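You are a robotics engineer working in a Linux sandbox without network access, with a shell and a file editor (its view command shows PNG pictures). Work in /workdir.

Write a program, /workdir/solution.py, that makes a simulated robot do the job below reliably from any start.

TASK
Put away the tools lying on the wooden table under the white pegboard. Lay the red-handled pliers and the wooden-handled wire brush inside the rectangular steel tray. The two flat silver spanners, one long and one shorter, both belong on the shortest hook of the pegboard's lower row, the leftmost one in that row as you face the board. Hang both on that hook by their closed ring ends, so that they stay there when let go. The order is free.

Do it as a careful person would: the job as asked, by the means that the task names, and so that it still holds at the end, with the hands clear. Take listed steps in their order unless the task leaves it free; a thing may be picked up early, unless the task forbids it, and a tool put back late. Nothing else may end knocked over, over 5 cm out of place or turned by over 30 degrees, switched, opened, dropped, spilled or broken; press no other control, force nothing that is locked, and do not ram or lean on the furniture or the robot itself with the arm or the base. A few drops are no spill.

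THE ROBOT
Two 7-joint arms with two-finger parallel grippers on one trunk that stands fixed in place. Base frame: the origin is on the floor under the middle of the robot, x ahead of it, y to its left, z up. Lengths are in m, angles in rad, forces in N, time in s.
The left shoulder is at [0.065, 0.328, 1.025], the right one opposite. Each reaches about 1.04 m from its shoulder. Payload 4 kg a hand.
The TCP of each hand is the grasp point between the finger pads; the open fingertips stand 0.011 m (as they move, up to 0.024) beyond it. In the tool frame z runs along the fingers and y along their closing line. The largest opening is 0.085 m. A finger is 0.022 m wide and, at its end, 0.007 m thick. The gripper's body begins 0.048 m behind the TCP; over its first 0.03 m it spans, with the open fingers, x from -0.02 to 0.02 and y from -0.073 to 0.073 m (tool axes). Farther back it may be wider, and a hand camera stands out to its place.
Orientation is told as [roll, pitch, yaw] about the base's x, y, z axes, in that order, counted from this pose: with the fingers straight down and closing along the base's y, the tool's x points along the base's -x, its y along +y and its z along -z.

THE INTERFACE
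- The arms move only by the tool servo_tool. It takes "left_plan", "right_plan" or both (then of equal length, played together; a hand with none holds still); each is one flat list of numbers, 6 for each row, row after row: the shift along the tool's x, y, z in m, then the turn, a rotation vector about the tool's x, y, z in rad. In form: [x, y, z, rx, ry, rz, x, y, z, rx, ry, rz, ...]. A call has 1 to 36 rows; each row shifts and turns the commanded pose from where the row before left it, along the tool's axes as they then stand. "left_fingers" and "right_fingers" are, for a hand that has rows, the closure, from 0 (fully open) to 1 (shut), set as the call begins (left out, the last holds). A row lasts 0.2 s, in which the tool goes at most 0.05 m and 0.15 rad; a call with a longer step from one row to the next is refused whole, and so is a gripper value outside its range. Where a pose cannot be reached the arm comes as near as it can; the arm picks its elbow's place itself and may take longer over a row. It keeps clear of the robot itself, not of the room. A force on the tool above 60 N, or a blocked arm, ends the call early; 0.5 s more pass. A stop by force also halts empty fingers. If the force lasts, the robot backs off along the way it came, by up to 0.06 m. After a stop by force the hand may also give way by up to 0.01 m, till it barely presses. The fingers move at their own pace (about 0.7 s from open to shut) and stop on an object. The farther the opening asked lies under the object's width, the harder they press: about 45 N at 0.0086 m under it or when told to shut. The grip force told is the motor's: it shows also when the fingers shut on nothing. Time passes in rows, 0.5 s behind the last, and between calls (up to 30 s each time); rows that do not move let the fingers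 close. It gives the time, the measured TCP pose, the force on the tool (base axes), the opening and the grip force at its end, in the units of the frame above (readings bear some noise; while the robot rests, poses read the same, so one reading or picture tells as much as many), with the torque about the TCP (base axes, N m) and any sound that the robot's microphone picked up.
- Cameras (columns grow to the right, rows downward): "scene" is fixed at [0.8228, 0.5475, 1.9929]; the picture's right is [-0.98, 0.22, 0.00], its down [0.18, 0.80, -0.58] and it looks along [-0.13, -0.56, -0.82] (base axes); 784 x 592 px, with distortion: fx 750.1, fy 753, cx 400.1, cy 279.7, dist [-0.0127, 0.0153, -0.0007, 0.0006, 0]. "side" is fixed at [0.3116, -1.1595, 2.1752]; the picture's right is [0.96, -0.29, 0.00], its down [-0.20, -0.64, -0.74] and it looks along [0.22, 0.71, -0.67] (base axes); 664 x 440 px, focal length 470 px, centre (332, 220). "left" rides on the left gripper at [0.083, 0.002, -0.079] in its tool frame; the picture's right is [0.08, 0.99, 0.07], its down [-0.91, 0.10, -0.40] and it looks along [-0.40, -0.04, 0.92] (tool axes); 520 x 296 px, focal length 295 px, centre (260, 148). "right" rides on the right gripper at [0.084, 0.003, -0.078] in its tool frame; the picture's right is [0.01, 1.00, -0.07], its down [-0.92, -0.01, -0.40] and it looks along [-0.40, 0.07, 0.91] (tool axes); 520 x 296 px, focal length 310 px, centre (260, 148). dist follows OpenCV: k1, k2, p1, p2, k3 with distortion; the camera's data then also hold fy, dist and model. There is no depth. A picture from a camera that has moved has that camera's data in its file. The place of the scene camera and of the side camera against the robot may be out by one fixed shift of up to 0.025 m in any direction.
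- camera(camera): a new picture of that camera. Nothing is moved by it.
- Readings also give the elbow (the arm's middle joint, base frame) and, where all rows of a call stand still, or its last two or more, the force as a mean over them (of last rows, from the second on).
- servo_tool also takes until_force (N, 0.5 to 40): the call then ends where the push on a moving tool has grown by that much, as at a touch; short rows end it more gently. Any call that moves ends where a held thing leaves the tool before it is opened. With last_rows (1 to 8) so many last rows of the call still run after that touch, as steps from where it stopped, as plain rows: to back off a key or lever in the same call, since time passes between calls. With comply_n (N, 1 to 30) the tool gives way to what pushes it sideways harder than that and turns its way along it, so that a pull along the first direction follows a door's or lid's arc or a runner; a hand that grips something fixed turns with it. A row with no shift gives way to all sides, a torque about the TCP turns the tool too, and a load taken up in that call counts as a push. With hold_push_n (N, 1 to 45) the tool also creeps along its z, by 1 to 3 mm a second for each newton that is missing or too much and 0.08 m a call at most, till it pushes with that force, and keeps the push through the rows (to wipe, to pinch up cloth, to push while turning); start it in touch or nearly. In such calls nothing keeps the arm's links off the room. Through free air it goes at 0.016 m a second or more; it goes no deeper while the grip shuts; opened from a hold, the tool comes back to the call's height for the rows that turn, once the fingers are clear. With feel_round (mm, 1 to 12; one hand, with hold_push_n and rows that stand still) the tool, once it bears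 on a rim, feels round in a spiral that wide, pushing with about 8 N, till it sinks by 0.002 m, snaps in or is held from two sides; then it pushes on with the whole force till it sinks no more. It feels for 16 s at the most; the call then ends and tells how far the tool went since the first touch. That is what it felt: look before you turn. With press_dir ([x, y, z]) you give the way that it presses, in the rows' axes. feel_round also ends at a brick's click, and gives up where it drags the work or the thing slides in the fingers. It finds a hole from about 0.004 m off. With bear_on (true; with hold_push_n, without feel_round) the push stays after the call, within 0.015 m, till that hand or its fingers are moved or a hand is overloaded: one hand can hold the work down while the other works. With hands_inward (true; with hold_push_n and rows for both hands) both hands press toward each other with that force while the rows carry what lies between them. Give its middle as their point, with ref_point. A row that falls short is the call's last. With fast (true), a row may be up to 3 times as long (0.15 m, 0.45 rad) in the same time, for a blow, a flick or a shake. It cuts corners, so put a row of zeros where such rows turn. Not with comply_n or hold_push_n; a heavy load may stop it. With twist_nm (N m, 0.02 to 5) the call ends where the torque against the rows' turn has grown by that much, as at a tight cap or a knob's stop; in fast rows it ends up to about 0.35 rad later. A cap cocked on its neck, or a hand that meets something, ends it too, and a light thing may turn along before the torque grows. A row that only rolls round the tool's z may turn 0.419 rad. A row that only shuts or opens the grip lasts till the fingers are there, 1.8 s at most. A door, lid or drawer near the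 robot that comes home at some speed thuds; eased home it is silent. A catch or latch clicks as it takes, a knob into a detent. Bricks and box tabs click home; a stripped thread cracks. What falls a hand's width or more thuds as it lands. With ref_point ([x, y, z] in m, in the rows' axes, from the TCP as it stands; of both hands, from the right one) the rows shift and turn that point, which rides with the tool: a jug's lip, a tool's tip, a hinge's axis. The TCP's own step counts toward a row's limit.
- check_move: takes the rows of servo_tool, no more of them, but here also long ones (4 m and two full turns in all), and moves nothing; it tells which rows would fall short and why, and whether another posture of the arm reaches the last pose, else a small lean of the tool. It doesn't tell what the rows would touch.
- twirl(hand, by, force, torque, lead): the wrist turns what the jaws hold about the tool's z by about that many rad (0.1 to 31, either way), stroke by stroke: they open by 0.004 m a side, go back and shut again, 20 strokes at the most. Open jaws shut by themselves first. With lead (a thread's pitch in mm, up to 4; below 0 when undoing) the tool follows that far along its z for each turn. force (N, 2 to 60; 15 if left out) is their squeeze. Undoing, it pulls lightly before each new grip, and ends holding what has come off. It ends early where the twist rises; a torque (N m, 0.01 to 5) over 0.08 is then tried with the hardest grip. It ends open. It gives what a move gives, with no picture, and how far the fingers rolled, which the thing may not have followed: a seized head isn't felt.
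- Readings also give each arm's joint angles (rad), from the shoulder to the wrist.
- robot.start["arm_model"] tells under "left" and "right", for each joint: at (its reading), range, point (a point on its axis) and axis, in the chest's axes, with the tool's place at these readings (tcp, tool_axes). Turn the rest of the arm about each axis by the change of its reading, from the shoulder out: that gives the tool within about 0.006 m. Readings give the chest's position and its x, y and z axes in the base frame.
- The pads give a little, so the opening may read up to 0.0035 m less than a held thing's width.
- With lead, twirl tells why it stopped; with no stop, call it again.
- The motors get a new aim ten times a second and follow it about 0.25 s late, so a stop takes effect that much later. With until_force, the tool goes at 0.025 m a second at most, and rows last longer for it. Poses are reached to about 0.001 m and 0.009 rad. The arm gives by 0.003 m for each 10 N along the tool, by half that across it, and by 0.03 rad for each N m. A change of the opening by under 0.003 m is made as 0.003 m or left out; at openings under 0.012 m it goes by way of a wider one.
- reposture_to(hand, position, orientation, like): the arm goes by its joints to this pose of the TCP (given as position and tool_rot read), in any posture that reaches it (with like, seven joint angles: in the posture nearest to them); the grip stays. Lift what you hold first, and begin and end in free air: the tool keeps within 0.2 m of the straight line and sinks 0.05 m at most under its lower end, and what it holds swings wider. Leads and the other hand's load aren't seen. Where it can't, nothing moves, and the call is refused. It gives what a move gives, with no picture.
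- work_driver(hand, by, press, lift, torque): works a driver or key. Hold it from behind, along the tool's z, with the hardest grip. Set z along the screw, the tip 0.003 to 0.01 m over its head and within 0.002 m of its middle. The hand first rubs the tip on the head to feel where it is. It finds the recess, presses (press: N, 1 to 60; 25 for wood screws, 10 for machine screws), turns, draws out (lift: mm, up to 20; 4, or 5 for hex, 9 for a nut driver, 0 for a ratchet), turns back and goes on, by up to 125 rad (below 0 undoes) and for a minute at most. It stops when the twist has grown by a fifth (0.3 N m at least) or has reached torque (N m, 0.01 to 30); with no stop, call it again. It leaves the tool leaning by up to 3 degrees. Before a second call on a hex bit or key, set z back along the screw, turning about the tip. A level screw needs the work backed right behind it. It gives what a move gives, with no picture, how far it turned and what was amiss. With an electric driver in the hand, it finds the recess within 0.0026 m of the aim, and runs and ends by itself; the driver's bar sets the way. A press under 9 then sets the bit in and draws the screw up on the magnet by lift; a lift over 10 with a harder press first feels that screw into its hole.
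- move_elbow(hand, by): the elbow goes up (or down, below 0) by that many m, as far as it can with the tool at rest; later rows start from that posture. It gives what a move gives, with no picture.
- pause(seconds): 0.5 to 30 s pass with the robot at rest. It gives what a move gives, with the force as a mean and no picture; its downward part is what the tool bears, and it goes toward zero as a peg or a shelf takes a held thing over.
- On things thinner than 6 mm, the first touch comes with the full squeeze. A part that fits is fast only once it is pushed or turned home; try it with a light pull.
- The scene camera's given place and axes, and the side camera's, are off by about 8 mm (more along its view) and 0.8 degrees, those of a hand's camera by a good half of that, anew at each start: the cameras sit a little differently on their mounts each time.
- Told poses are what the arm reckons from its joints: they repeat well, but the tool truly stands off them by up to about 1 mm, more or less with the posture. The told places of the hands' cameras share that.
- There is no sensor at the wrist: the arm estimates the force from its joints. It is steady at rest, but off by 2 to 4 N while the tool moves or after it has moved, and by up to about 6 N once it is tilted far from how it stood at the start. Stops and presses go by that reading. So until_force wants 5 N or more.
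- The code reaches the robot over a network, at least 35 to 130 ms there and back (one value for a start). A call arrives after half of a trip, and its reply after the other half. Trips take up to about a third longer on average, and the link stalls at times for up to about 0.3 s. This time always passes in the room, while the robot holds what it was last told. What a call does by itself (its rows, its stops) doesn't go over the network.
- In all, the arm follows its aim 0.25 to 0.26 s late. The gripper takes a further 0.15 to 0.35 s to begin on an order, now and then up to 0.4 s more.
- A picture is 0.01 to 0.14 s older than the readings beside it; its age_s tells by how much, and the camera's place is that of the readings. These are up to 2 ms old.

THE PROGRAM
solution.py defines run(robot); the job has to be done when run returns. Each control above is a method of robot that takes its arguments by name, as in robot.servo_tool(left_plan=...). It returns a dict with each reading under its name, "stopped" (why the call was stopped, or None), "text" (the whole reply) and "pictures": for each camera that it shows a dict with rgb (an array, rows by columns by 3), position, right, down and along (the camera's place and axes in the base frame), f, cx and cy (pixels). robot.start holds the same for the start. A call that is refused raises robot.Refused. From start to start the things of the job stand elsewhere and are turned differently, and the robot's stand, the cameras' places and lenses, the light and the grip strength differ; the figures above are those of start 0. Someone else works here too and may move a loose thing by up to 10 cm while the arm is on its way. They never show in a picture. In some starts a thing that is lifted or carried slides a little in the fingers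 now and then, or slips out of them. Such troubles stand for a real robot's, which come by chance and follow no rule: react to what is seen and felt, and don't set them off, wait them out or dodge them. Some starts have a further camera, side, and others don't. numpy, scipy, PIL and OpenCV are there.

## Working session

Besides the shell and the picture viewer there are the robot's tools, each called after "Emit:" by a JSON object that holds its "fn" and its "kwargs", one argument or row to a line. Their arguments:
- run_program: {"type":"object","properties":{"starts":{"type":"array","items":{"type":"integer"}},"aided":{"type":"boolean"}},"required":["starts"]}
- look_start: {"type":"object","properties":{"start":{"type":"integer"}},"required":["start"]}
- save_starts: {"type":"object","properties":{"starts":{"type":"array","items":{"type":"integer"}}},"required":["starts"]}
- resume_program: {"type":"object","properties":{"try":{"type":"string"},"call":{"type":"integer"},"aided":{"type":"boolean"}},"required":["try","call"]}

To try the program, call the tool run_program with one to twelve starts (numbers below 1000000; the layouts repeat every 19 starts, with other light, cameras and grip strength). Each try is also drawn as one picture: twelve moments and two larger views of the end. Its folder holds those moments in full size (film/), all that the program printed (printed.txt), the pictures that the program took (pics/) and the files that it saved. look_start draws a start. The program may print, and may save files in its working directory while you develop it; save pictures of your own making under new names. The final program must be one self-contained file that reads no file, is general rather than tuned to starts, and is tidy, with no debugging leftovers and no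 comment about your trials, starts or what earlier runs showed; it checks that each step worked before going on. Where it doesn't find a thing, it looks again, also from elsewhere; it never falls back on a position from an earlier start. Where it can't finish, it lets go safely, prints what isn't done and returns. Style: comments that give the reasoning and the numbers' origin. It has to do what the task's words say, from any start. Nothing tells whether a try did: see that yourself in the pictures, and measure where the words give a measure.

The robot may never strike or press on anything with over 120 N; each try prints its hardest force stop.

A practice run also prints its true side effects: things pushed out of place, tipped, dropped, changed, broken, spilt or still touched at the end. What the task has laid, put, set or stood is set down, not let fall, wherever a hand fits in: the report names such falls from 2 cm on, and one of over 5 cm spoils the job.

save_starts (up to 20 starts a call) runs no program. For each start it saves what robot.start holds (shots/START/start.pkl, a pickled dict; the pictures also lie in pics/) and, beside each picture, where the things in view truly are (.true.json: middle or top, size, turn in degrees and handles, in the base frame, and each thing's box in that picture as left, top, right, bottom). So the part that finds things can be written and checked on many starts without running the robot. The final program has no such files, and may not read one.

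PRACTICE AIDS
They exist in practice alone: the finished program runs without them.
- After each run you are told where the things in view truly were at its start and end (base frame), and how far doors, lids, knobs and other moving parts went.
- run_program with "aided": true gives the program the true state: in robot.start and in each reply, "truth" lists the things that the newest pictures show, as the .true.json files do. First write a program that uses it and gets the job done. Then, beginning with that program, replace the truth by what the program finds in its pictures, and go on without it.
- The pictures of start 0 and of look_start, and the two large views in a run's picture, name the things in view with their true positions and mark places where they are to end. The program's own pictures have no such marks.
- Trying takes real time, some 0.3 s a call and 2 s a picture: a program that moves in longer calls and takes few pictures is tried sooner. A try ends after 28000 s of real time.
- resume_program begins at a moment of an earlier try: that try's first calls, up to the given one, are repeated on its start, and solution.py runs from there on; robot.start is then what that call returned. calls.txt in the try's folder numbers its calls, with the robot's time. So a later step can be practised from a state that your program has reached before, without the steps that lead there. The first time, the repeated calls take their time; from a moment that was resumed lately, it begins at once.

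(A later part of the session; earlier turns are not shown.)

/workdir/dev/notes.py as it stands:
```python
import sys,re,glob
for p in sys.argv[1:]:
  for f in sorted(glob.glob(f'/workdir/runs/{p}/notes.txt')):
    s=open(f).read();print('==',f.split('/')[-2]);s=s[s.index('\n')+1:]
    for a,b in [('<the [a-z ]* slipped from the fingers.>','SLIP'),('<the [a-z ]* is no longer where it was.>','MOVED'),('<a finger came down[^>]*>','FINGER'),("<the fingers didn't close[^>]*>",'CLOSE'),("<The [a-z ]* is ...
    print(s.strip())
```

```bash
cd /workdir/dev; python notes.py '031_*' | head -100; cat fin.sh; ls ../runs | tail -15
```

```text
== 031_start114
B @161 .82 layR18(1) .90/2 .92/1 w30.0 .74/2 dz2 
P @255 .92 layR0(0) .90/0 .85/4 z-.4 w49.3 .75/2 dz2 
L @315 .75 hangL46(4) .82/3 .88/0 z1.2 w22.5 .87/5 r0.56 r0.48 ok hung 38/51 
S @402 .78 layR0(8) .78/2 .01/0 <the S must have been moved.> 
S @439 .80 layR0(8) .77/1 .72/1 z0.6 w18.0 .72/4 dz0 
S @487 .79 hangL50(1) .84/5 .84/1 z0.8 w17.5 .81/1 r0.55 r0.44 ok hung 62/50 hung 60/51 <All four tools are put away.>
== 031_start115
B @171 .81 layL18(17) .85/5 .75/2 w30.0 .80/2 dz0 
B @248 .71 layR45(10) .83/3 .72/3 w29.7 .80/1 dz1 
P @310 .91 layR33(8) .86/2 .80/3 z2.5 z2.5 w48.4 .78/1 dz1 
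L @360 .71 layR0(8) .74/1 .83/2 z0.0 w23.2 .86/1 dz-0 
L @408 .72 hangL50(1) .81/3 .84/1 z0.2 w22.4 .83/1 r0.54 r0.46 ok hung 36/47 
S @484 .70 hangL50(1) .74/2 .76/1 z0.3 w17.6 .75/1 r0.53 r0.45 ok hung 59/48 hung 60/46 <All four tools are put away.>
== 031_start116
B @172 .85 layL45(7) .87/3 .65/1 w30.1 .78/4 dz3 
P @260 .91 layL33(7) .88/1 .80/1 z-.5 w48.3 .74/1 dz-2 
L @318 .70 hangL42(10) .86/3 .85/0 z0.1 w22.4 .86/1 STOP@356 SLIP 
L @359 wide 3d .51 [0 0] .71 hangL50(6) .86/4 .87/0 z-.0 w22.4 .83/0 r0.53 r0.44 ok hung 35/50 
S @478 .69 layL0(7) .69/2 .74/0 z0.1 w17.9 .82/5 STOP@513 SLIP 
S @517 wide 3d .51 [0 0] .73 hangL50(1) .83/3 .81/1 z-.1 w17.3 .81/1 STOP@580 SLIP 
S @585 wide 3d .47 [0 0] .64 hangL50(1) .82/3 .82/1 z0.2 w17.6 .80/2 r0.54 r0.42 ok hung 60/48 hung 61/48 <All four tools are put away.>
== 031_start117
B @159 .86 layR45(5) .87/3 .77/1 w30.0 .83/1 dz2 
P @262 .91 layR0(0) .92/1 .90/1 z2.2 z0.6 w48.7 .90/2 dz3 
L @348 .77 hangL50(1) .85/3 .85/1 z0.3 w22.8 .83/1 r0.54 r0.45 ok hung 37/51 
S @426 .71 layR18(8) .76/1 .78/2 z0.3 w18.0 .72/1 dz0 
S @496 .75 hangL50(1) .84/2 .82/1 z0.5 w17.5 .79/2 r0.52 r0.40 ok hung 62/51 hung 62/50 <All four tools are put away.>
== 031_start118
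B @170 .82 layL18(9) .94/1 .43/8 w29.9 .61/6 dz-0 
B @238 .82 layR45(8) .87/2 .78/1 w29.9 .83/3 dz1 
P @307 .88 layR33(3) .88/1 .83/1 z-.2 w48.4 .78/2 dz2 
L @358 .73 hangL50(2) .81/6 .81/4 z1.1 w22.3 .79/1 r0.52 r0.43 ok hung 37/45 
S @442 .65 hangL50(1) .67/3 .65/1 z0.9 w17.7 .61/0 r0.50 r0.41 ok hung 63/42 hung 62/42 <All four tools are put away.>
== 031_start119
B @164 .80 layL18(9) .86/2 .79/1 w29.9 .56/3 dz1 
B @235 .73 layR33(2) .85/3 .78/1 w29.9 .74/1 dz2 
P @296 .91 layL0(10) .91/1 .84/0 z-1.7 w49.0 .79/3 dz-2 
P @358 .91 layR33(2) .88/2 .82/1 z1.2 w48.2 .76/2 dz2 
L @428 .73 hangL50(1) .82/4 .83/1 z0.3 w22.3 .71/1 r0.48 r0.44 ok hung 37/36 
S @505 .67 layL0(7) .72/1 .79/2 z0.3 w18.0 .82/3 dz0 
S @554 .66 hangL50(1) .76/3 .77/3 z0.4 w18.0 .73/1 r0.49 r0.40 ok hung 62/36 hung 61/39 <All four tools are put away.>
== 031_start120
B @162 .89 layL18(1) .91/1 .81/1 w30.0 .76/2 dz4 
P @245 .90 layL-22(1) .97/0 .07/7 <the P must have been moved.> 
P @273 .85 shutL0(0) .76/2 .73/3 notouch 
P @311 .93 layL-22(1) .96/1 .89/1 z-1.3 w48.8 .80/3 dz1 
L @374 .75 hangL50(2) .81/2 .82/1 z-.1 w22.3 .83/1 r0.55 r0.46 ok hung 34/51 
S @448 .71 hangL50(1) .74/2 .76/1 z-.3 w17.5 .72/5 r0.52 r0.39 ok STOP@519 stopped in row 2 (left hand): the arm was blocked (upper arm on something outside); the co ELBOW [-.934 2.101 -3.067 1.52 2.969 .213 -.005] STOP@522 stopped in row 3 (left hand): the arm was blocked (upper arm on something outside); the co ELBOW [-.939 2.101 -3.065 1.628 2.979 .278 -.026] hung 60/49 hung 60/50 <All four tools are put away.>
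== 031_start121
B @165 .72 layR18(1) .83/6 .53/1 w30.0 .43/1 dz1 
P @263 .92 layR0(1) .89/2 .83/1 z-1.3 w48.8 .77/0 dz1 
L @315 .74 layR0(8) .79/2 .85/3 z0.0 w22.7 .85/2 dz0 
L @392 .79 hangL50(1) .79/4 .73/1 z-2.7 w22.7 .71/3 r0.51 r0.45 ok hung 36/50 
S @474 .73 hangL50(2) <the left hand doesn't get to the S.> 
S @514 3d .52 [0 0] .78 hangL46(2) .72/3 .75/1 z0.6 w17.5 .72/1 r0.54 r0.39 ok hung 60/51 hung 61/51 <All four tools are put away.>
== 031_start122
B @174 .87 layL45(3) .92/1 .86/0 w29.9 .89/1 dz2 
P @255 .94 layL18(4) .94/1 .95/1 z-1.2 w53.3 .83/1 dz1 
L @302 .78 hangL50(4) .85/5 .84/3 z0.5 w22.3 .80/1 r0.55 r0.48 ok hung 38/50 
S @364 .74 hangL50(1) .83/3 .83/3 z0.5 w17.6 .82/4 r0.55 r0.42 ok hung 63/52 hung 64/50 <All four tools are put away.>
== 031_start123
B @164 .75 layR33(2) .62/3 .60/0 w30.0 .53/4 dz4 
P @257 .96 layR0(0) .90/1 .92/1 z-3.1 w48.7 .82/4 dz0 
L @308 .72 hangL50(3) .81/1 .83/3 z0.6 w22.3 .85/1 REFUSED REPOSTURE REFUSED REPOSTURE r0.53 r0.45 ok hung 37/50 
S @399 .72 hangL50(2) .76/4 .73/2 z0.4 w17.5 .69/1 REFUSED REPOSTURE REFUSED REPOSTURE REPOSTURE REFUSED REPOSTURE REFUSED r0.55 r0.46 ok hung 62/51 hung 62/51 <All four tools are put away.>
== 031_start124
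B @163 .77 layL18(11) .69/2 .73/1 w29.5 .84/1 dz0 
B @238 .73 layR45(4) .80/3 .63/1 w30.0 .77/5 dz2 
P @300 .90 layR33(3) .94/0 .92/1 z1.1 w48.5 .92/2 dz3 
L @352 .73 hangL50(1) .79/3 .79/1 z0.8 w22.8 .79/1 r0.57 r0.51 ok hung 35/50 
S @428 .70 hangL42(1) .76/3 .78/3 z1.0 w18.0 .80/3 r0.54 r0.38 ok hung 61/51 hung 64/52 <All four tools are put away.>
== 031_start125
B @196 .84 layR0(1) .88/6 .76/1 w29.6 .68/0 dz8 
P @281 .94 layR-22(2) .97/1 .90/1 z-.9 w48.8 .82/4 dz1 
L @347 .74 hangR50(2) .83/3 .87/0 z0.4 w22.4 .85/6 r0.57 r0.46 ok hung 38/50 
S @429 .71 hangR46(1) .80/3 .83/1 z0.2 w17.6 .82/0 STOP@483 SLIP 
S @486 wide 3d .45 [0 0] .62 hangR42(3) .85/1 .86/0 z0.2 w17.2 .87/1 r0.48 r0.36 ok hung 61/52 hung 62/51 <All four tools are put away.>
cat parts/*.py | grep -v '# DEV$' > final.py
python - <<'P'
import ast,re,builtins
s=open('final.py').read().rstrip()+'\n';open('final.py','w').write(s);t=ast.parse(s)
names={n.id for n in ast.walk(t) if isinstance(n,ast.Name) and isinstance(n.ctx,ast.Load)}
attrs={n.attr for n in ast.walk(t) if isinstance(n,ast.Attribute) and isinstance(n.ctx,ast.Load)}
defs={n.name for n in ast.walk(t) if isinstance(n,(ast.FunctionDef,ast.ClassDef,ast.ExceptHandler)) and n.name}|{n.id for n in ast.walk(t) if isinstance(n,ast.Name) and isinstance(n.ctx,ast.Store)}|{n.arg for n in ast.walk(t) if isinstance(n,ast.arg)}|{(n.asname or n.name) for n in ast.walk(t) if isinstance(n,ast.alias)}
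st={n.attr for n in ast.walk(t) if isinstance(n,ast.Attribute) and isinstance(n.ctx,ast.Store)}
print('unused',(defs|st)-names-attrs,'undefined',names-defs-set(dir(builtins)))
for f in ast.walk(t):
    if isinstance(f,ast.FunctionDef):
        L={n.id for n in ast.walk(f) if isinstance(n,ast.Name) and isinstance(n.ctx,ast.Load)};S={n.id for n in ast.walk(f) if isinstance(n,ast.Name) and isinstance(n.ctx,ast.Store)}|{a.arg for a in f.args.args}
        if S-L-{'_','self'}: print(f.name,S-L-{'_','self'})
print(len(s.splitlines()),'lines; long:',[i+1 for i,l in enumerate(s.splitlines()) if len(l)>100],'blank:',len(re.findall(r'\n{4}',s)))
P
030_start28
030_start33
030_start40
031_start114
031_start115
031_start116
031_start117
031_start118
031_start119
031_start120
031_start121
031_start122
031_start123
031_start124
031_start125
```

```bash
cd /workdir/dev; sh fin.sh; sed -n 1,520p final.py
```

```text
unused {'_'} undefined set()
1986 lines; long: [] blank: 0
"""Puts the tools away: pliers and wire brush into the tray, both spanners onto the short hook.

1. The hand cameras find the pegboard and are calibrated on its holes. They then measure the
   hook and the table's height, and find the tray and the tools by their outlines.
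2. Each tool is looked at closely, and a move is planned for it: straight to its place if one
   grip suits both ends of the way, else to a free spot of the table from where one does.
3. Each step of a move is checked by sight, by the fingers' opening or by force. A tool that has
   moved or slipped is sought and planned for anew.
4. At the end the tray and the hook are inspected, and what is missing there is done again.

Limits on scores, colours and widths lie between the ranges that the pictures give for the thing
itself and for what it could be taken for. Costs only rank choices; their unit is one small
drawback, such as a hand that leans by 35 degrees.
"""

import time
import warnings
from functools import cached_property

import cv2
import numpy as np
from scipy import ndimage
from scipy.optimize import least_squares
from scipy.spatial import cKDTree
from scipy.spatial.transform import Rotation

# --------------------------------------------------------------------------------------
# Geometry. A pose is a 4 x 4 matrix in the base frame; lengths are in m, angles in rad.
# --------------------------------------------------------------------------------------

X, Y, Z = np.eye(3)
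DEG = np.pi / 180
ENDS = np.array([-0.1 * X, 0.1 * X])  # of a thing about as long as the tools
CHANCE = np.random.default_rng(0)
FINGERS_DOWN = np.diag([-1.0, 1.0, -1.0])  # the pose from which tool_rot is counted


def unit(v):
    return v / np.linalg.norm(v, axis=-1, keepdims=True)


def shift(x=0.0, y=0.0, z=0.0):
    """A translation, or a stack of them if given arrays."""
    xyz = np.stack(np.broadcast_arrays(x, y, z), -1)
    pose = np.tile(np.eye(4), xyz.shape[:-1] + (1, 1))
    pose[..., :3, 3] = xyz
    return pose


def turn(axis, angle):
    """A rotation about X, Y or Z, or a stack of them if given an array of angles."""
    i, j = (np.argmax(axis) + 1) % 3, (np.argmax(axis) + 2) % 3
    pose = np.tile(np.eye(4), np.shape(angle) + (1, 1))
    pose[..., i, i] = pose[..., j, j] = np.cos(angle)
    pose[..., j, i] = np.sin(angle)
    pose[..., i, j] = -np.sin(angle)
    return pose


def pose_of(position, axes):
    pose = shift(*position)
    pose[:3, :3] = axes
    return pose


def nudge(v):
    """The pose of six numbers: a shift and a rotation vector."""
    return pose_of(v[:3], Rotation.from_rotvec(v[3:]).as_matrix())


def step_between(a, b):
    """The six numbers that lead from pose a to pose b, in a's axes."""
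    d = np.linalg.inv(a) @ b
    return np.r_[d[:3, 3], Rotation.from_matrix(d[:3, :3]).as_rotvec()]


def straight(path, stride, twist):
    """A path with poses filled in, so that each step shifts and turns by so much at most."""
    poses = [path[0]]
    for a, b in zip(path, path[1:]):
        way = step_between(a, b)
        length, angle = np.linalg.norm(way.reshape(2, 3), axis=1)
        count = int(np.ceil(max(length / stride, angle / twist) - 1e-4))
        poses += [a @ nudge(way * (k + 1) / count) for k in range(count)]
    return poses


def place(pose, points):
    """Points (n x 3) given in a pose's axes, or in those of a stack of poses."""
    return np.asarray(points) @ np.swapaxes(pose[..., :3, :3], -1, -2) + pose[..., None, :3, 3]


def within(pose, points):
    """The inverse of place, for one pose and any array of points."""
    return (points - pose[:3, 3]) @ pose[:3, :3]


def apart(a, b):
    """How far the ends of a thing are apart in two poses."""
    return np.linalg.norm(place(a - b, ENDS), axis=-1).max()


def heading(pose):
    return np.arctan2(pose[1, 0], pose[0, 0])


def lattice(*axes):
    """Every combination of the given values, one to a row."""
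    return np.stack(np.meshgrid(*axes, indexing="ij"), -1).reshape(-1, len(axes))


def gaze(target, distance, azimuth, elevation, roll=0.0):
    """The pose of a camera that looks at a point in a given direction, or a stack of them."""
    return (shift(*target) @ turn(Z, azimuth) @ turn(Y, np.pi / 2 - elevation)
            @ turn(Z, roll - np.pi / 2) @ shift(z=-distance))


# --------------------------------------------------------------------------------------
# Kinematics. The hook and the tray lie at the limit of reach, so postures are chosen here
# rather than left to the arm.
# --------------------------------------------------------------------------------------

SWIVELS = np.arange(-80, 81, 20) * DEG  # of the elbow about the shoulder-wrist line; 0 is up


class Kinematics:
    """The arm as ball shoulder, hinge elbow and ball wrist. That neglects the links' side
    offsets of 6 mm, which is good enough to choose postures: the robot solves the exact
    pose itself."""

    def __init__(self, model, chest):
        # Turn all joints to zero: the arm then stands upright, with axes z y z y z y z.
        points = np.vstack([model["point"], model["tcp"]]) + chest
        axes = np.vstack([model["axis"], model["tool_axes"]])
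        for i, angle in enumerate(model["at"]):
            back = Rotation.from_rotvec(-angle * unit(axes[i]))
            points[i:] = points[i] + back.apply(points[i:] - points[i])
            axes[i:] = back.apply(axes[i:])
        self.signs = np.sign([axes[i] @ (Y if i % 2 else Z) for i in range(7)])
        self.shoulder = np.r_[points[0, :2], points[1, 2]]
        self.upper, self.fore, self.hand = np.diff(points[[1, 3, 5, 7], 2])
        self.flange = pose_of([0, 0, self.hand], np.round(axes[7:].T))
        self.low, self.high = np.array(model["range"]).T

    def forward(self, joints):
        """Tool pose, elbow and wrist for a posture or a stack of postures."""
        a = np.moveaxis(joints * self.signs, -1, 0)
        elbow = shift(*self.shoulder) @ turn(Z, a[0]) @ turn(Y, a[1]) @ shift(z=self.upper)
        wrist = elbow @ turn(Z, a[2]) @ turn(Y, a[3]) @ shift(z=self.fore)
        tool = wrist @ turn(Z, a[4]) @ turn(Y, a[5]) @ turn(Z, a[6]) @ self.flange
        return tool, elbow[..., :3, 3], wrist[..., :3, 3]

    def to_wrist(self, poses):
        return poses[..., :3, 3] - self.hand * poses[..., :3, 2] - self.shoulder

    def spare_reach(self, poses):
        return self.upper + self.fore - np.linalg.norm(self.to_wrist(poses), axis=-1)

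    def inverse(self, poses):
        """Postures (... x choices x 7) for each swivel and both bends of the wrist."""
        wrist = self.to_wrist(poses)[..., None, :]
        span = np.linalg.norm(wrist, axis=-1, keepdims=True)
        out = wrist / span
        up = unit(Z - out * out[..., 2:])
        along = np.clip((self.upper**2 - self.fore**2 + span**2) / (2 * span), 0, self.upper)
        aside = np.cos(SWIVELS)[:, None] * up + np.sin(SWIVELS)[:, None] * np.cross(out, up)
        elbow = along * out + np.sqrt(self.upper**2 - along**2) * aside

        def angles(v):
            flat = np.hypot(v[..., 0], v[..., 1])
            return np.arctan2(v[..., 1], v[..., 0]), np.arctan2(flat, v[..., 2])

        a1, a2 = angles(elbow)
        behind = (elbow * wrist)[..., :2].sum(-1) < 0  # lean back rather than turn round
        a1, a2 = a1 + np.pi * behind, np.where(behind, -a2, a2)
        undo = turn(Y, -a2) @ turn(Z, -a1)
        a3, a4 = angles((undo[..., :3, :3] @ (wrist - elbow)[..., None])[..., 0])
        rest = turn(Y, -a4) @ turn(Z, -a3) @ undo @ poses[..., None, :, :]
        rest = rest @ np.linalg.inv(self.flange)
        a5, a6 = angles(rest[..., :3, 2])
        a7, _ = angles((turn(Y, -a6) @ turn(Z, -a5) @ rest)[..., :3, 0])
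        one = np.stack([a1, a2, a3, a4, a5, a6, a7], -1)
        other = np.stack([a1, a2, a3, a4, a5 + np.pi, -a6, a7 + np.pi], -1)
        return (np.concatenate([one, other], -2) * self.signs + np.pi) % (2 * np.pi) - np.pi

    def margins(self, joints):
        return np.minimum(joints - self.low, self.high - joints)

    def awkwardness(self, joints):
        """Joints should keep off their limits, and rolling ones near zero: that makes for
        short ways from one posture to the next."""
        cramped = (np.clip(1 - self.margins(joints) / 0.5, 0, None) ** 2).sum(-1)
        return 3 * cramped + joints**2 @ [0.1, 0, 0.3, 0, 0.1, 0, 0.03]

    def follow(self, paths):
        """Postures (... x poses x choices x 7) along paths (... x poses x 4 x 4), and the
        cost of each choice: infinite where it can't follow."""
        joints = self.inverse(paths)
        cost = self.awkwardness(joints) + 0.5 * np.tile(SWIVELS, 2) ** 2
        cost[self.margins(joints).min(-1) < 0.1] = np.inf
        cost[self.spare_reach(paths) < 0.006] = np.inf
        jump = np.abs(np.diff(joints, axis=-3)).max(axis=(-3, -1), initial=0)
        return joints, np.where(jump < 2.5, cost.max(-2) + 0.5 * jump**2, np.inf)

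    def drift(self, joints, path):
        """How awkward each of these postures gets along a path. Rows are played with the
        least motion of the joints, which near a straight wrist can roll the elbow under."""
        worst = self.awkwardness(joints)
        for pose in straight(path, 0.005, 0.02):
            tools = self.forward(joints[:, None] + 1e-6 * np.eye(8, 7))[0].reshape(-1, 8, 16)
            slopes, error = (tools[:, :7] - tools[:, 7:]) / 1e-6, pose.ravel() - tools[:, 7]
            damped = slopes @ slopes.swapaxes(1, 2) + 1e-4 * np.eye(7)
            joints = joints + np.linalg.solve(damped, slopes @ error[..., None])[..., 0]
            worst = np.maximum(worst, self.awkwardness(joints))
        return worst

    def effort(self, paths):
        """The cost of the best choice for each of a stack of paths."""
        effort = np.full(len(paths), np.inf)
        near = np.flatnonzero(self.spare_reach(paths).min(-1) > 0)
        for batch in np.array_split(near, len(near) // 2000 + 1):
            effort[batch] = self.follow(paths[batch])[1].min(-1)
        return effort


# --------------------------------------------------------------------------------------
# Pictures. Only the hand cameras are used: the fixed ones are off by centimetres.
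# --------------------------------------------------------------------------------------

STEEL, ORANGE, RED = range(3)  # the layers of View.colours


def blur(image, sigma):
    return cv2.GaussianBlur(np.float32(image), (0, 0), sigma)


def hues(rgb):
    """The logarithms of red / green and green / blue: the same in light and in shade."""
    return -np.diff(np.log(rgb + 4), axis=-1)


def edge_field(rgb):
    """For each pixel the cosine and sine of twice the direction of the edge through it,
    times a strength that is 1 on the crest of any clear edge. Steel looks anything from
    black to white, so neither the sign nor the size of a step may count; steps in hue count
    more than steps in light."""
    slopes = np.gradient(blur(rgb, 0.6), axis=(0, 1)) / (blur(rgb, 6) + 12)
    greys = slopes.mean(3, keepdims=True)
    down, right = (grey + 3 * blur(slope - grey, 0.8) for slope, grey in zip(slopes, greys))
    crest = cv2.dilate((down**2 + right**2).mean(2), np.ones((5, 5)))
    field = np.dstack([(down**2 - right**2).mean(2), -2 * (down * right).mean(2)])
    return field / (crest[..., None] + 0.04**2)  # grain of wood and picture stay under that


def doubled(directions):
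    """The cosine and sine of twice the angle of each 2-D direction."""
    x, y = np.moveaxis(directions, -1, 0)
    return np.stack([x * x - y * y, 2 * x * y], -1) / (x * x + y * y + 1e-18)[..., None]


def told_pose(picture):
    """The camera's pose: x to the picture's right, y down and z along the view."""
    axes = np.column_stack([picture["right"], picture["down"], picture["along"]])
    return pose_of(picture["position"], Rotation.from_matrix(axes).as_matrix())


def meet(eyes, rays, plane):
    """Where rays meet the plane x = 0 of a pose: that point's y and z, and the rays' lengths."""
    eyes, rays = within(plane, eyes), rays @ plane[:3, :3]
    lengths = -eyes[..., 0] / rays[..., 0]
    return (eyes + rays * lengths[..., None])[..., 1:], lengths


class View:
    def __init__(self, picture, arm, *in_the_way):
        self.arm, self.tool, self.opening = arm, arm.pose, arm.read("width")
        self.in_the_way = in_the_way  # points, in the tool's axes, of what else hides the scene
        self.pose = told_pose(picture) @ arm.mount_error
        self.rgb = np.float32(picture["rgb"])
        self.focal = picture["f"]
        self.centre = np.array([picture["cx"], picture["cy"]]) - 0.5  # as an index of pixels
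        self.edges = {}

    def project(self, points):
        local = within(self.pose, points)
        return self.focal * local[..., :2] / np.maximum(local[..., 2:], 0.005) + self.centre

    def sample(self, image, points):
        """The image's values where points (n x 3 or m x n x 3) are seen; zero outside it."""
        where = np.float32(self.project(points).clip(-9, 9999)).reshape(-1, points.shape[-2], 2)
        values = cv2.remap(np.float32(image), where, None, cv2.INTER_LINEAR)
        return values.reshape(points.shape[:-1] + image.shape[2:])

    def on_edges(self, points, directions, softness):
        """How well lines lie on the picture's edges, when these are spread by so many pixels."""
        if softness not in self.edges:
            # Spreading lowers a crest (itself about 1 px wide); the factor makes up for that.
            field = blur(edge_field(self.rgb) * self.clear[..., None], softness)
            self.edges[softness] = field * np.hypot(1, softness) ** 0.75
        expected = doubled(self.project(points + 0.001 * directions) - self.project(points))
        return (self.sample(self.edges[softness], points) * expected).sum(-1)

    @cached_property
    def light(self):
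        return np.log(self.rgb.mean(2) + 12)  # the offset keeps the grain in the dark from counting

    @cached_property
    def hue(self):
        return hues(blur(self.rgb, 1)) - self.arm.white

    @cached_property
    def colours(self):
        """How well each pixel fits each material. Against the white board the hues measure:
        steel (0, 0), table about (0.2, 0.2), red (0.8, 0.05). The brush has nearly the
        table's hue, but half as much again of it."""
        steel = np.exp(-(self.hue**2).sum(2) / 0.14**2)
        red = np.clip((self.hue[..., 0] - self.hue[..., 1] - 0.2) / 0.2, 0, 1)
        warm = blur(self.rgb[..., 0], 1) * (1 - np.exp(-self.hue.sum(2))).clip(0)
        nearby = cv2.medianBlur(np.uint8(warm), 151)  # a window well wider than the brush
        table = np.maximum(nearby, np.median(np.r_[1, warm[steel < 0.3]]))
        orange = np.clip((warm / table - 1.05) / 0.25, 0, 1) * (1 - red)
        return np.dstack([steel, orange, red])

    @cached_property
    def clear(self):
        """1 where the gripper does not hide the scene."""
        mask = np.ones(self.rgb.shape[:2], np.float32)
        inner = self.opening / 2 - 0.002
        finger = np.vstack([lattice([-0.013, 0.013], [inner, inner + 0.014], [FINGERTIP]),
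                            lattice([-0.016, 0.016], [inner, inner + 0.034], [-0.03])])
        link = np.vstack([finger[4:], lattice([-0.022, 0.022], [0, 0.078], [-0.06])])
        for part in (finger, link, finger * [1, -1, 1], link * [1, -1, 1], *self.in_the_way):
            corners = np.int32(self.project(place(self.tool, part)))
            cv2.fillConvexPoly(mask, cv2.convexHull(corners), 0)
        return mask

    @cached_property
    def holes(self):
        """Rays, in the camera's axes, to small dark spots on an even, light ground."""
        grey = blur(self.rgb.mean(2), 0.8) + 1
        disc = cv2.getStructuringElement(cv2.MORPH_ELLIPSE, (25, 25))
        dark = 1 - grey / cv2.morphologyEx(grey, cv2.MORPH_CLOSE, disc)
        labels, _ = ndimage.label(dark > 0.15)
        spots, white = [], np.percentile(grey[::8, ::8], 90)
        for label, (rows, columns) in enumerate(ndimage.find_objects(labels), 1):
            top, left = rows.start - 2, columns.start - 2
            box = np.s_[top:rows.stop + 2, left:columns.stop + 2]
            tall, wide = rows.stop - rows.start, columns.stop - columns.start
            spot, patch = labels[box] == label, grey[box]
            if spot.shape != (tall + 4, wide + 4) or max(tall, wide) > 2.5 * min(tall, wide):
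                continue
            rim = np.r_[patch[0], patch[-1], patch[:, 0], patch[:, -1]]
            is_round = max(4, 0.55 * tall * wide) <= spot.sum() < 500  # a disc fills 0.79
            is_on_white = rim.min() > 0.75 * rim.max() and rim.mean() > 0.5 * white
            if is_round and is_on_white and dark[box][spot].max() > 0.22:
                row, column = ndimage.center_of_mass((dark[box] - 0.15) * spot)
                spots.append([left + column, top + row])
        flat = (np.reshape(spots, (-1, 2)) - self.centre) / self.focal
        return np.column_stack([flat, np.ones(len(flat))])

    def holes_on(self, plane):
        return meet(self.pose[:3, 3], self.holes @ self.pose[:3, :3].T, plane)[0]


# --------------------------------------------------------------------------------------
# Moving an arm.
# --------------------------------------------------------------------------------------

WIDEST = 0.085  # the gripper's largest opening
FINGERTIP = 0.024  # how far the nearly shut fingers stand beyond the TCP
PAD = 0.011  # half a finger's width
# The outermost points of fingers, camera and wrist, in the tool's axes.
HAND = np.array([[0, 0.05, FINGERTIP], [0, -0.05, FINGERTIP], [0.11, 0.045, -0.075],
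                 [0.11, -0.045, -0.075], [-0.065, 0, -0.075], [0, 0, -0.35]])
# The start pose of the tool, but with the elbow on top, from where all postures are near.
UNFOLDED = np.array([0, -0.1, 0, 1.5, 0, 1.6, 1.57])
PARKED = np.array([-1, -0.55, 0, 1, 0, 1.65, 0])  # folded up and turned from the other arm
ABOVE_CLUTTER = 0.15  # the tallest things on the table stand 0.12 high
OFF_BOARD = 0.19  # the longest hooks stand out by 0.15
NOTHING = np.empty((0, 3))


class Trouble(Exception):
    """A step did not work; the text says which."""


class Arm:
    def __init__(self, robot, side, room):
        self.robot, self.side, self.room = robot, side, room
        self.reply = robot.start
        self.kin = Kinematics(robot.start["arm_model"][side], robot.start["chest position"])
        self.aim = self.pose  # rows count from the commanded pose, not from the measured one
        picture = robot.start["pictures"][side]
        self.mount = np.linalg.inv(self.pose) @ told_pose(picture)
        self.half_view = picture["cy"] / picture["f"]
        self.mount_error = np.eye(4)  # from the told camera to the true one, once calibrated
        self.white = np.zeros(2)  # the hue of white in its pictures, likewise
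        self.load = NOTHING  # the outermost points of what it holds

    def read(self, name):
        return np.array(self.reply[f"{self.side}_{name}"])

    @property
    def joints(self):
        return self.read("joint angles")

    @property
    def pose(self):
        axes = Rotation.from_euler("xyz", self.read("tool_rot")).as_matrix() @ FINGERS_DOWN
        return pose_of(self.read("position"), axes)

    def is_at(self, pose):
        """Poses are reached to 1 mm and 0.01 rad; a load and a touch add some."""
        off = step_between(pose, self.pose)
        return np.linalg.norm(off[:3]) < 0.006 and np.linalg.norm(off[3:]) < 0.04

    def move(self, *poses, speed=0.15, opening=None, rest=0, **options):
        """Go straight from pose to pose and tell whether the last one was reached."""
        # A row lasts 0.2 s, and may turn by 0.15 rad at most.
        way = straight([self.aim, *poses], 0.2 * speed, min(0.14, 0.02 + 0.7 * speed))
        rows = [step_between(a, b) for a, b in zip(way, way[1:])] + [np.zeros(6)] * rest
        self.aim = way[-1]
        if opening is not None:
            options[f"{self.side}_fingers"] = float(max(1 - opening / WIDEST, 0))
        for first in range(0, len(rows), 36):
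            options[f"{self.side}_plan"] = np.ravel(rows[first:first + 36]).tolist()
            self.reply = self.robot.servo_tool(**options)
            if self.reply["stopped"]:
                self.aim = self.pose
                return False
        if not self.is_at(self.aim):
            self.aim = self.pose
            return False
        return True

    def ask(self, control, **arguments):
        """Call a control that the robot may refuse, and tell whether it didn't."""
        try:
            self.reply = getattr(self.robot, control)(hand=self.side, **arguments)
        except self.robot.Refused:
            return False
        return True

    def reposture(self, pose, joints):
        with warnings.catch_warnings():  # at gimbal lock any of the equal answers will do
            warnings.simplefilter("ignore")
            angles = Rotation.from_matrix(pose[:3, :3] @ FINGERS_DOWN).as_euler("xyz")
        if self.ask("reposture_to", position=pose[:3, 3].tolist(), orientation=angles.tolist(),
                    like=joints.tolist()):
            self.aim = pose if self.is_at(pose) else self.pose

    def raised(self, poses):
        """The poses, raised over the things on the table."""
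        lowest = place(poses, np.vstack([HAND, self.load]))[..., 2].min(-1)
        return shift(z=np.maximum(self.room.table + ABOVE_CLUTTER - lowest, 0)) @ poses

    def in_free_air(self, poses):
        """The poses, raised, and drawn back from the board and from the limit of reach."""
        board = self.room.board
        if board is None:
            return poses
        nearest = within(board, place(poses, np.vstack([HAND, self.load])))[..., 0].max(-1)
        back = np.multiply.outer(-board[:3, 0], np.maximum(nearest + OFF_BOARD, 0))
        poses = shift(*back) @ self.raised(poses)
        too_far = np.maximum(0.02 - self.kin.spare_reach(poses), 0)
        x, y, _ = -too_far * unit(self.kin.to_wrist(poses)).T
        return shift(x, y) @ poses

    def withdraw(self):
        """Go into free air, and bring up an elbow that has rolled under."""
        self.move(self.raised(self.aim), self.in_free_air(self.aim))
        _, elbow, wrist = self.kin.forward(self.joints)
        if 2 * elbow[2] < self.kin.shoulder[2] + wrist[2]:
            self.ask("move_elbow", by=0.4)

    def swing(self, joints, goal=None):
        """Go to a posture along the way that evenly turning joints would take. The elbow
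        drifts while rows run, so it is put back between the legs of the way."""
        start = self.joints
        count = int(np.abs(joints - start).max() / 0.1) + 1
        postures = np.linspace(start, joints, count + 1)[1:]
        way = self.in_free_air(self.kin.forward(postures)[0])
        if goal is not None:
            way[-1] = goal
        for leg in np.array_split(np.arange(count), count // 12 + 1):
            self.move(*way[leg], speed=0.24)
            if self.reply["stopped"]:
                return False
            if np.abs(self.joints - postures[leg[-1]]).max() > 0.35:
                self.reposture(way[leg[-1]], postures[leg[-1]])
        return self.is_at(way[-1])

    def travel(self, *path):
        """Go through free air to the start of a path, in a posture that can follow it."""
        self.withdraw()
        path = np.array([self.in_free_air(path[0]), self.raised(path[0]), *path])
        (postures, *_), costs = self.kin.follow(path)
        drifts = self.kin.drift(postures, path)
        costs += drifts + 0.06 * ((postures - self.joints) ** 2).sum(-1)
        choices = [choice for choice in np.argsort(costs)[:4] if np.isfinite(costs[choice])]
        if not choices or not self.swing(postures[choices[0]], path[0]):
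            return False
        # Near a straight wrist the robot may refuse the best posture, but take the next best.
        for choice in choices:
            if self.kin.drift(self.joints[None], path)[0] < drifts[choice] + 3:
                break
            self.reposture(path[0], postures[choice])
        return self.move(*path[1:3])

    def look(self, *in_the_way):
        time.sleep(0.2)  # a picture is up to 0.14 s old, and must be of the arm at rest
        return View(self.robot.camera(camera=self.side)["pictures"][self.side], self, *in_the_way)

    def look_from(self, cameras, costs, off_board=0.0):
        """A picture from the best of these camera poses that is in reach, and that keeps the
        hand so far from the board."""
        room, poses = self.room, cameras @ np.linalg.inv(self.mount @ self.mount_error)
        hand = place(poses, HAND)
        risky = room.beside_table[room.cells(hand)]
        risky |= within(room.board, hand)[..., 0] > -off_board
```

```bash
cd /workdir/dev; python jv.py 031_start120 470 560 m 2>&1 | cut -c1-260 | head -90; ls ../runs/031_start120; cat ../runs/031_start120/printed.txt | cut -c1-300 | tail -30
```

```text
223 471.0 servo l move feel_down reach_down [0.531, 0.574, 0.79] F [1.2, 2.1, -1.0] w 0.0364 [-1.2, 1.1, -0.5, 1.5, -0.5, 0.9, 2.2]  
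224 473.6 servo l move feel_down reach_down [0.53, 0.575, 0.781] F [1.4, 2.4, -1.5] w 0.0364 [-1.2, 1.1, -0.5, 1.5, -0.5, 0.9, 2.2] stopped in row 10 (left hand): the force on the tool changed by as muc 
225 474.4 servo l move reach_down [0.53, 0.574, 0.781] F [0.8, 1.5, 1.0] w 0.036 [-1.2, 1.1, -0.5, 1.5, -0.5, 0.9, 2.2]  
226 476.3 servo l move close pick_up [0.529, 0.574, 0.782] F [0.6, 2.4, 3.1] w 0.0175 [-1.2, 1.1, -0.5, 1.5, -0.5, 0.9, 2.2]  
228 478.2 servo l move pick_up [0.529, 0.574, 0.8] F [-0.1, 3.5, -2.4] w 0.0175 [-1.2, 1.1, -0.5, 1.5, -0.5, 0.9, 2.2]  
229 479.8 servo l move withdraw carry hang [0.53, 0.574, 0.932] F [-1.4, 3.6, -3.0] w 0.0175 [-1.2, 0.8, -0.5, 1.5, -0.5, 1.1, 2.0]  
230 482.8 servo l move swing travel carry hang [0.437, 0.819, 0.982] F [-0.4, -0.9, -2.4] w 0.0175 [-0.9, 0.5, 0.0, 1.6, -0.2, 0.6, 1.1]  
231 484.5 repos l ask reposture swing travel carry h [0.438, 0.82, 0.983] F [0.8, 0.1, -0.5] w 0.0175 [-1.2, 0.5, -0.3, 1.5, 0.1, 0.6, 0.8]  
232 487.4 servo l move swing travel carry hang [0.352, 0.87, 1.228] F [-2.2, 1.9, 0.7] w 0.0175 [-1.2, 0.1, -0.1, 1.8, 0.0, 0.1, 0.4]  
233 489.7 repos l ask reposture swing travel carry h [0.352, 0.871, 1.226] F [-2.1, 2.1, -1.0] w 0.0175 [-1.2, 0.1, -0.2, 1.8, 0.0, 0.1, 0.5]  
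234 492.8 servo l move swing travel carry hang [0.418, 0.821, 1.423] F [-0.6, 1.0, -0.8] w 0.0175 [-2.5, 0.3, -1.7, 1.6, -0.2, -0.0, 0.4]  
235 499.2 repos l ask reposture swing travel carry h [0.418, 0.821, 1.423] F [-1.5, 1.7, -1.0] w 0.0175 [-1.4, -0.0, -0.3, 1.6, 1.4, -0.3, -1.4]  
236 500.7 servo l move travel carry hang [0.498, 0.895, 1.422] F [-0.9, 1.9, -2.4] w 0.0175 [-1.3, 0.3, -0.4, 1.4, 1.5, -0.1, -1.4]  
238 503.5 servo l move hang [0.52, 0.914, 1.399] F [0.5, 0.8, -1.3] w 0.0175 [-1.4, 0.4, -0.6, 1.3, 1.8, -0.0, -1.7]  
240 511.1 servo l move thread hang [0.586, 0.974, 1.317] F [-1.9, 1.4, -1.3] w 0.0175 [-0.9, 1.9, -3.0, 1.2, 3.0, 0.1, -0.0]  
241 513.5 servo l move thread hang [0.585, 0.974, 1.311] F [0.7, -0.9, -0.7] w 0.0175 [-0.9, 1.9, -3.0, 1.2, 2.8, 0.1, 0.1] stopped in row 9 (left hand): the force on the tool changed by as much 
242 515.2 servo l move let_go hang [0.585, 0.974, 1.311] F [-1.0, 2.7, -0.4] w 0.036 [-0.9, 1.9, -3.1, 1.2, 2.8, 0.1, 0.1]  
243 517.2 servo l move let_go hang [0.548, 0.932, 1.275] F [0.7, -0.3, -0.7] w 0.036 [-0.9, 2.1, -3.1, 1.5, 2.9, 0.2, 0.1]  
244 517.9 servo l move [0.543, 0.937, 1.275] F [-4.5, 7.4, -1.5] w 0.036 [-0.9, 2.1, -3.1, 1.5, 2.9, 0.2, 0.1]  
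245 518.9 servo l move withdraw [0.535, 0.917, 1.291] F [-0.5, 3.0, -2.1] w 0.036 [-0.9, 2.1, -3.1, 1.5, 3.0, 0.2, -0.0] stopped in row 2 (left hand): the arm was blocked (upper arm on someth 
246 519.7 move_ l ask withdraw [0.536, 0.916, 1.291] F [0.1, 1.4, 0.7] w 0.036 [-0.9, 2.1, -3.1, 1.5, 3.0, 0.2, -0.0]  
247 521.3 servo l move [0.536, 0.916, 1.292] F [1.1, 1.4, 0.2] w 0.0852 [-0.9, 2.1, -3.1, 1.5, 3.0, 0.2, -0.0]  
248 522.4 servo l move withdraw travel inspect_hook [0.511, 0.885, 1.318] F [0.0, 0.5, -0.2] w 0.0852 [-0.9, 2.1, -3.1, 1.6, 3.0, 0.3, -0.0] stopped in row 3 (left hand): the arm was blocked (upper arm on someth 
249 523.2 move_ l ask withdraw travel inspect_hook [0.511, 0.886, 1.318] F [-1.2, 1.3, -1.2] w 0.0852 [-0.9, 2.1, -3.1, 1.6, 3.0, 0.3, -0.0]  
250 527.6 servo l move swing travel inspect_hook [0.635, 0.326, 1.349] F [-1.0, 3.0, -2.0] w 0.0852 [-1.1, 1.5, -2.0, 1.7, 2.4, -0.3, -0.4]  
251 530.9 servo l move swing travel inspect_hook [0.67, 0.454, 1.126] F [1.7, 1.9, -2.1] w 0.0852 [-1.4, 1.3, -1.5, 1.8, 2.2, -0.3, -0.9]  
252 534.2 repos l ask reposture swing travel inspect [0.668, 0.454, 1.124] F [0.1, 2.4, -0.8] w 0.0852 [-1.3, 0.9, -1.0, 1.8, 1.6, -0.8, -0.6]  
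253 538.4 servo l move swing travel inspect_hook [0.36, 0.861, 1.313] F [-0.5, 1.1, -0.1] w 0.0852 [-2.1, 0.5, -0.9, 1.9, 1.0, -1.0, -0.6]  
254 541.5 repos l ask reposture swing travel inspect [0.361, 0.861, 1.313] F [-0.4, 0.1, 0.6] w 0.0852 [-1.5, 0.3, 0.0, 1.9, 0.9, -1.3, -0.8]  
256 544.4 servo l move swing travel look_closely fin [0.466, 0.886, 1.27] F [-1.6, 0.5, -1.4] w 0.0852 [-1.0, 0.3, 0.1, 1.8, 0.5, -0.5, -0.3]  
257 546.1 repos l ask reposture swing travel look_cl [0.466, 0.886, 1.271] F [0.3, 1.3, -0.8] w 0.0852 [-1.3, 0.3, -0.3, 1.8, 0.4, -0.4, -0.1]  
258 549.7 servo l move swing travel look_closely fin [0.676, 0.646, 1.164] F [0.0, 1.7, 1.5] w 0.0852 [-0.1, 0.4, 0.5, 1.5, -0.2, 0.4, 0.3]  
259 553.1 repos l ask reposture swing travel look_cl [0.677, 0.644, 1.163] F [0.2, 1.0, 0.8] w 0.0852 [-0.6, 0.4, -0.3, 1.4, 0.5, 0.5, -0.2]  
260 556.6 servo l move swing travel look_closely fin [0.74, 0.238, 1.125] F [0.0, 1.9, -1.5] w 0.0852 [-0.1, 0.8, -0.6, 0.5, 0.2, 1.6, 0.6]  
261 559.1 repos l ask reposture swing travel look_cl [0.74, 0.238, 1.125] F [-1.3, 0.9, 2.3] w 0.0852 [-0.0, 0.8, -0.0, 0.5, -0.3, 1.6, 0.7]  
262 559.9 servo l move travel look_closely find [0.74, 0.238, 1.125] F [-1.2, 0.9, 2.4] w 0.0852 [-0.0, 0.8, -0.0, 0.5, -0.3, 1.6, 0.7]  
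calls.txt
film
film.png
job.pkl
notes.txt
pics
printed.txt
solution.py
1 <All four tools are put away.> 
```

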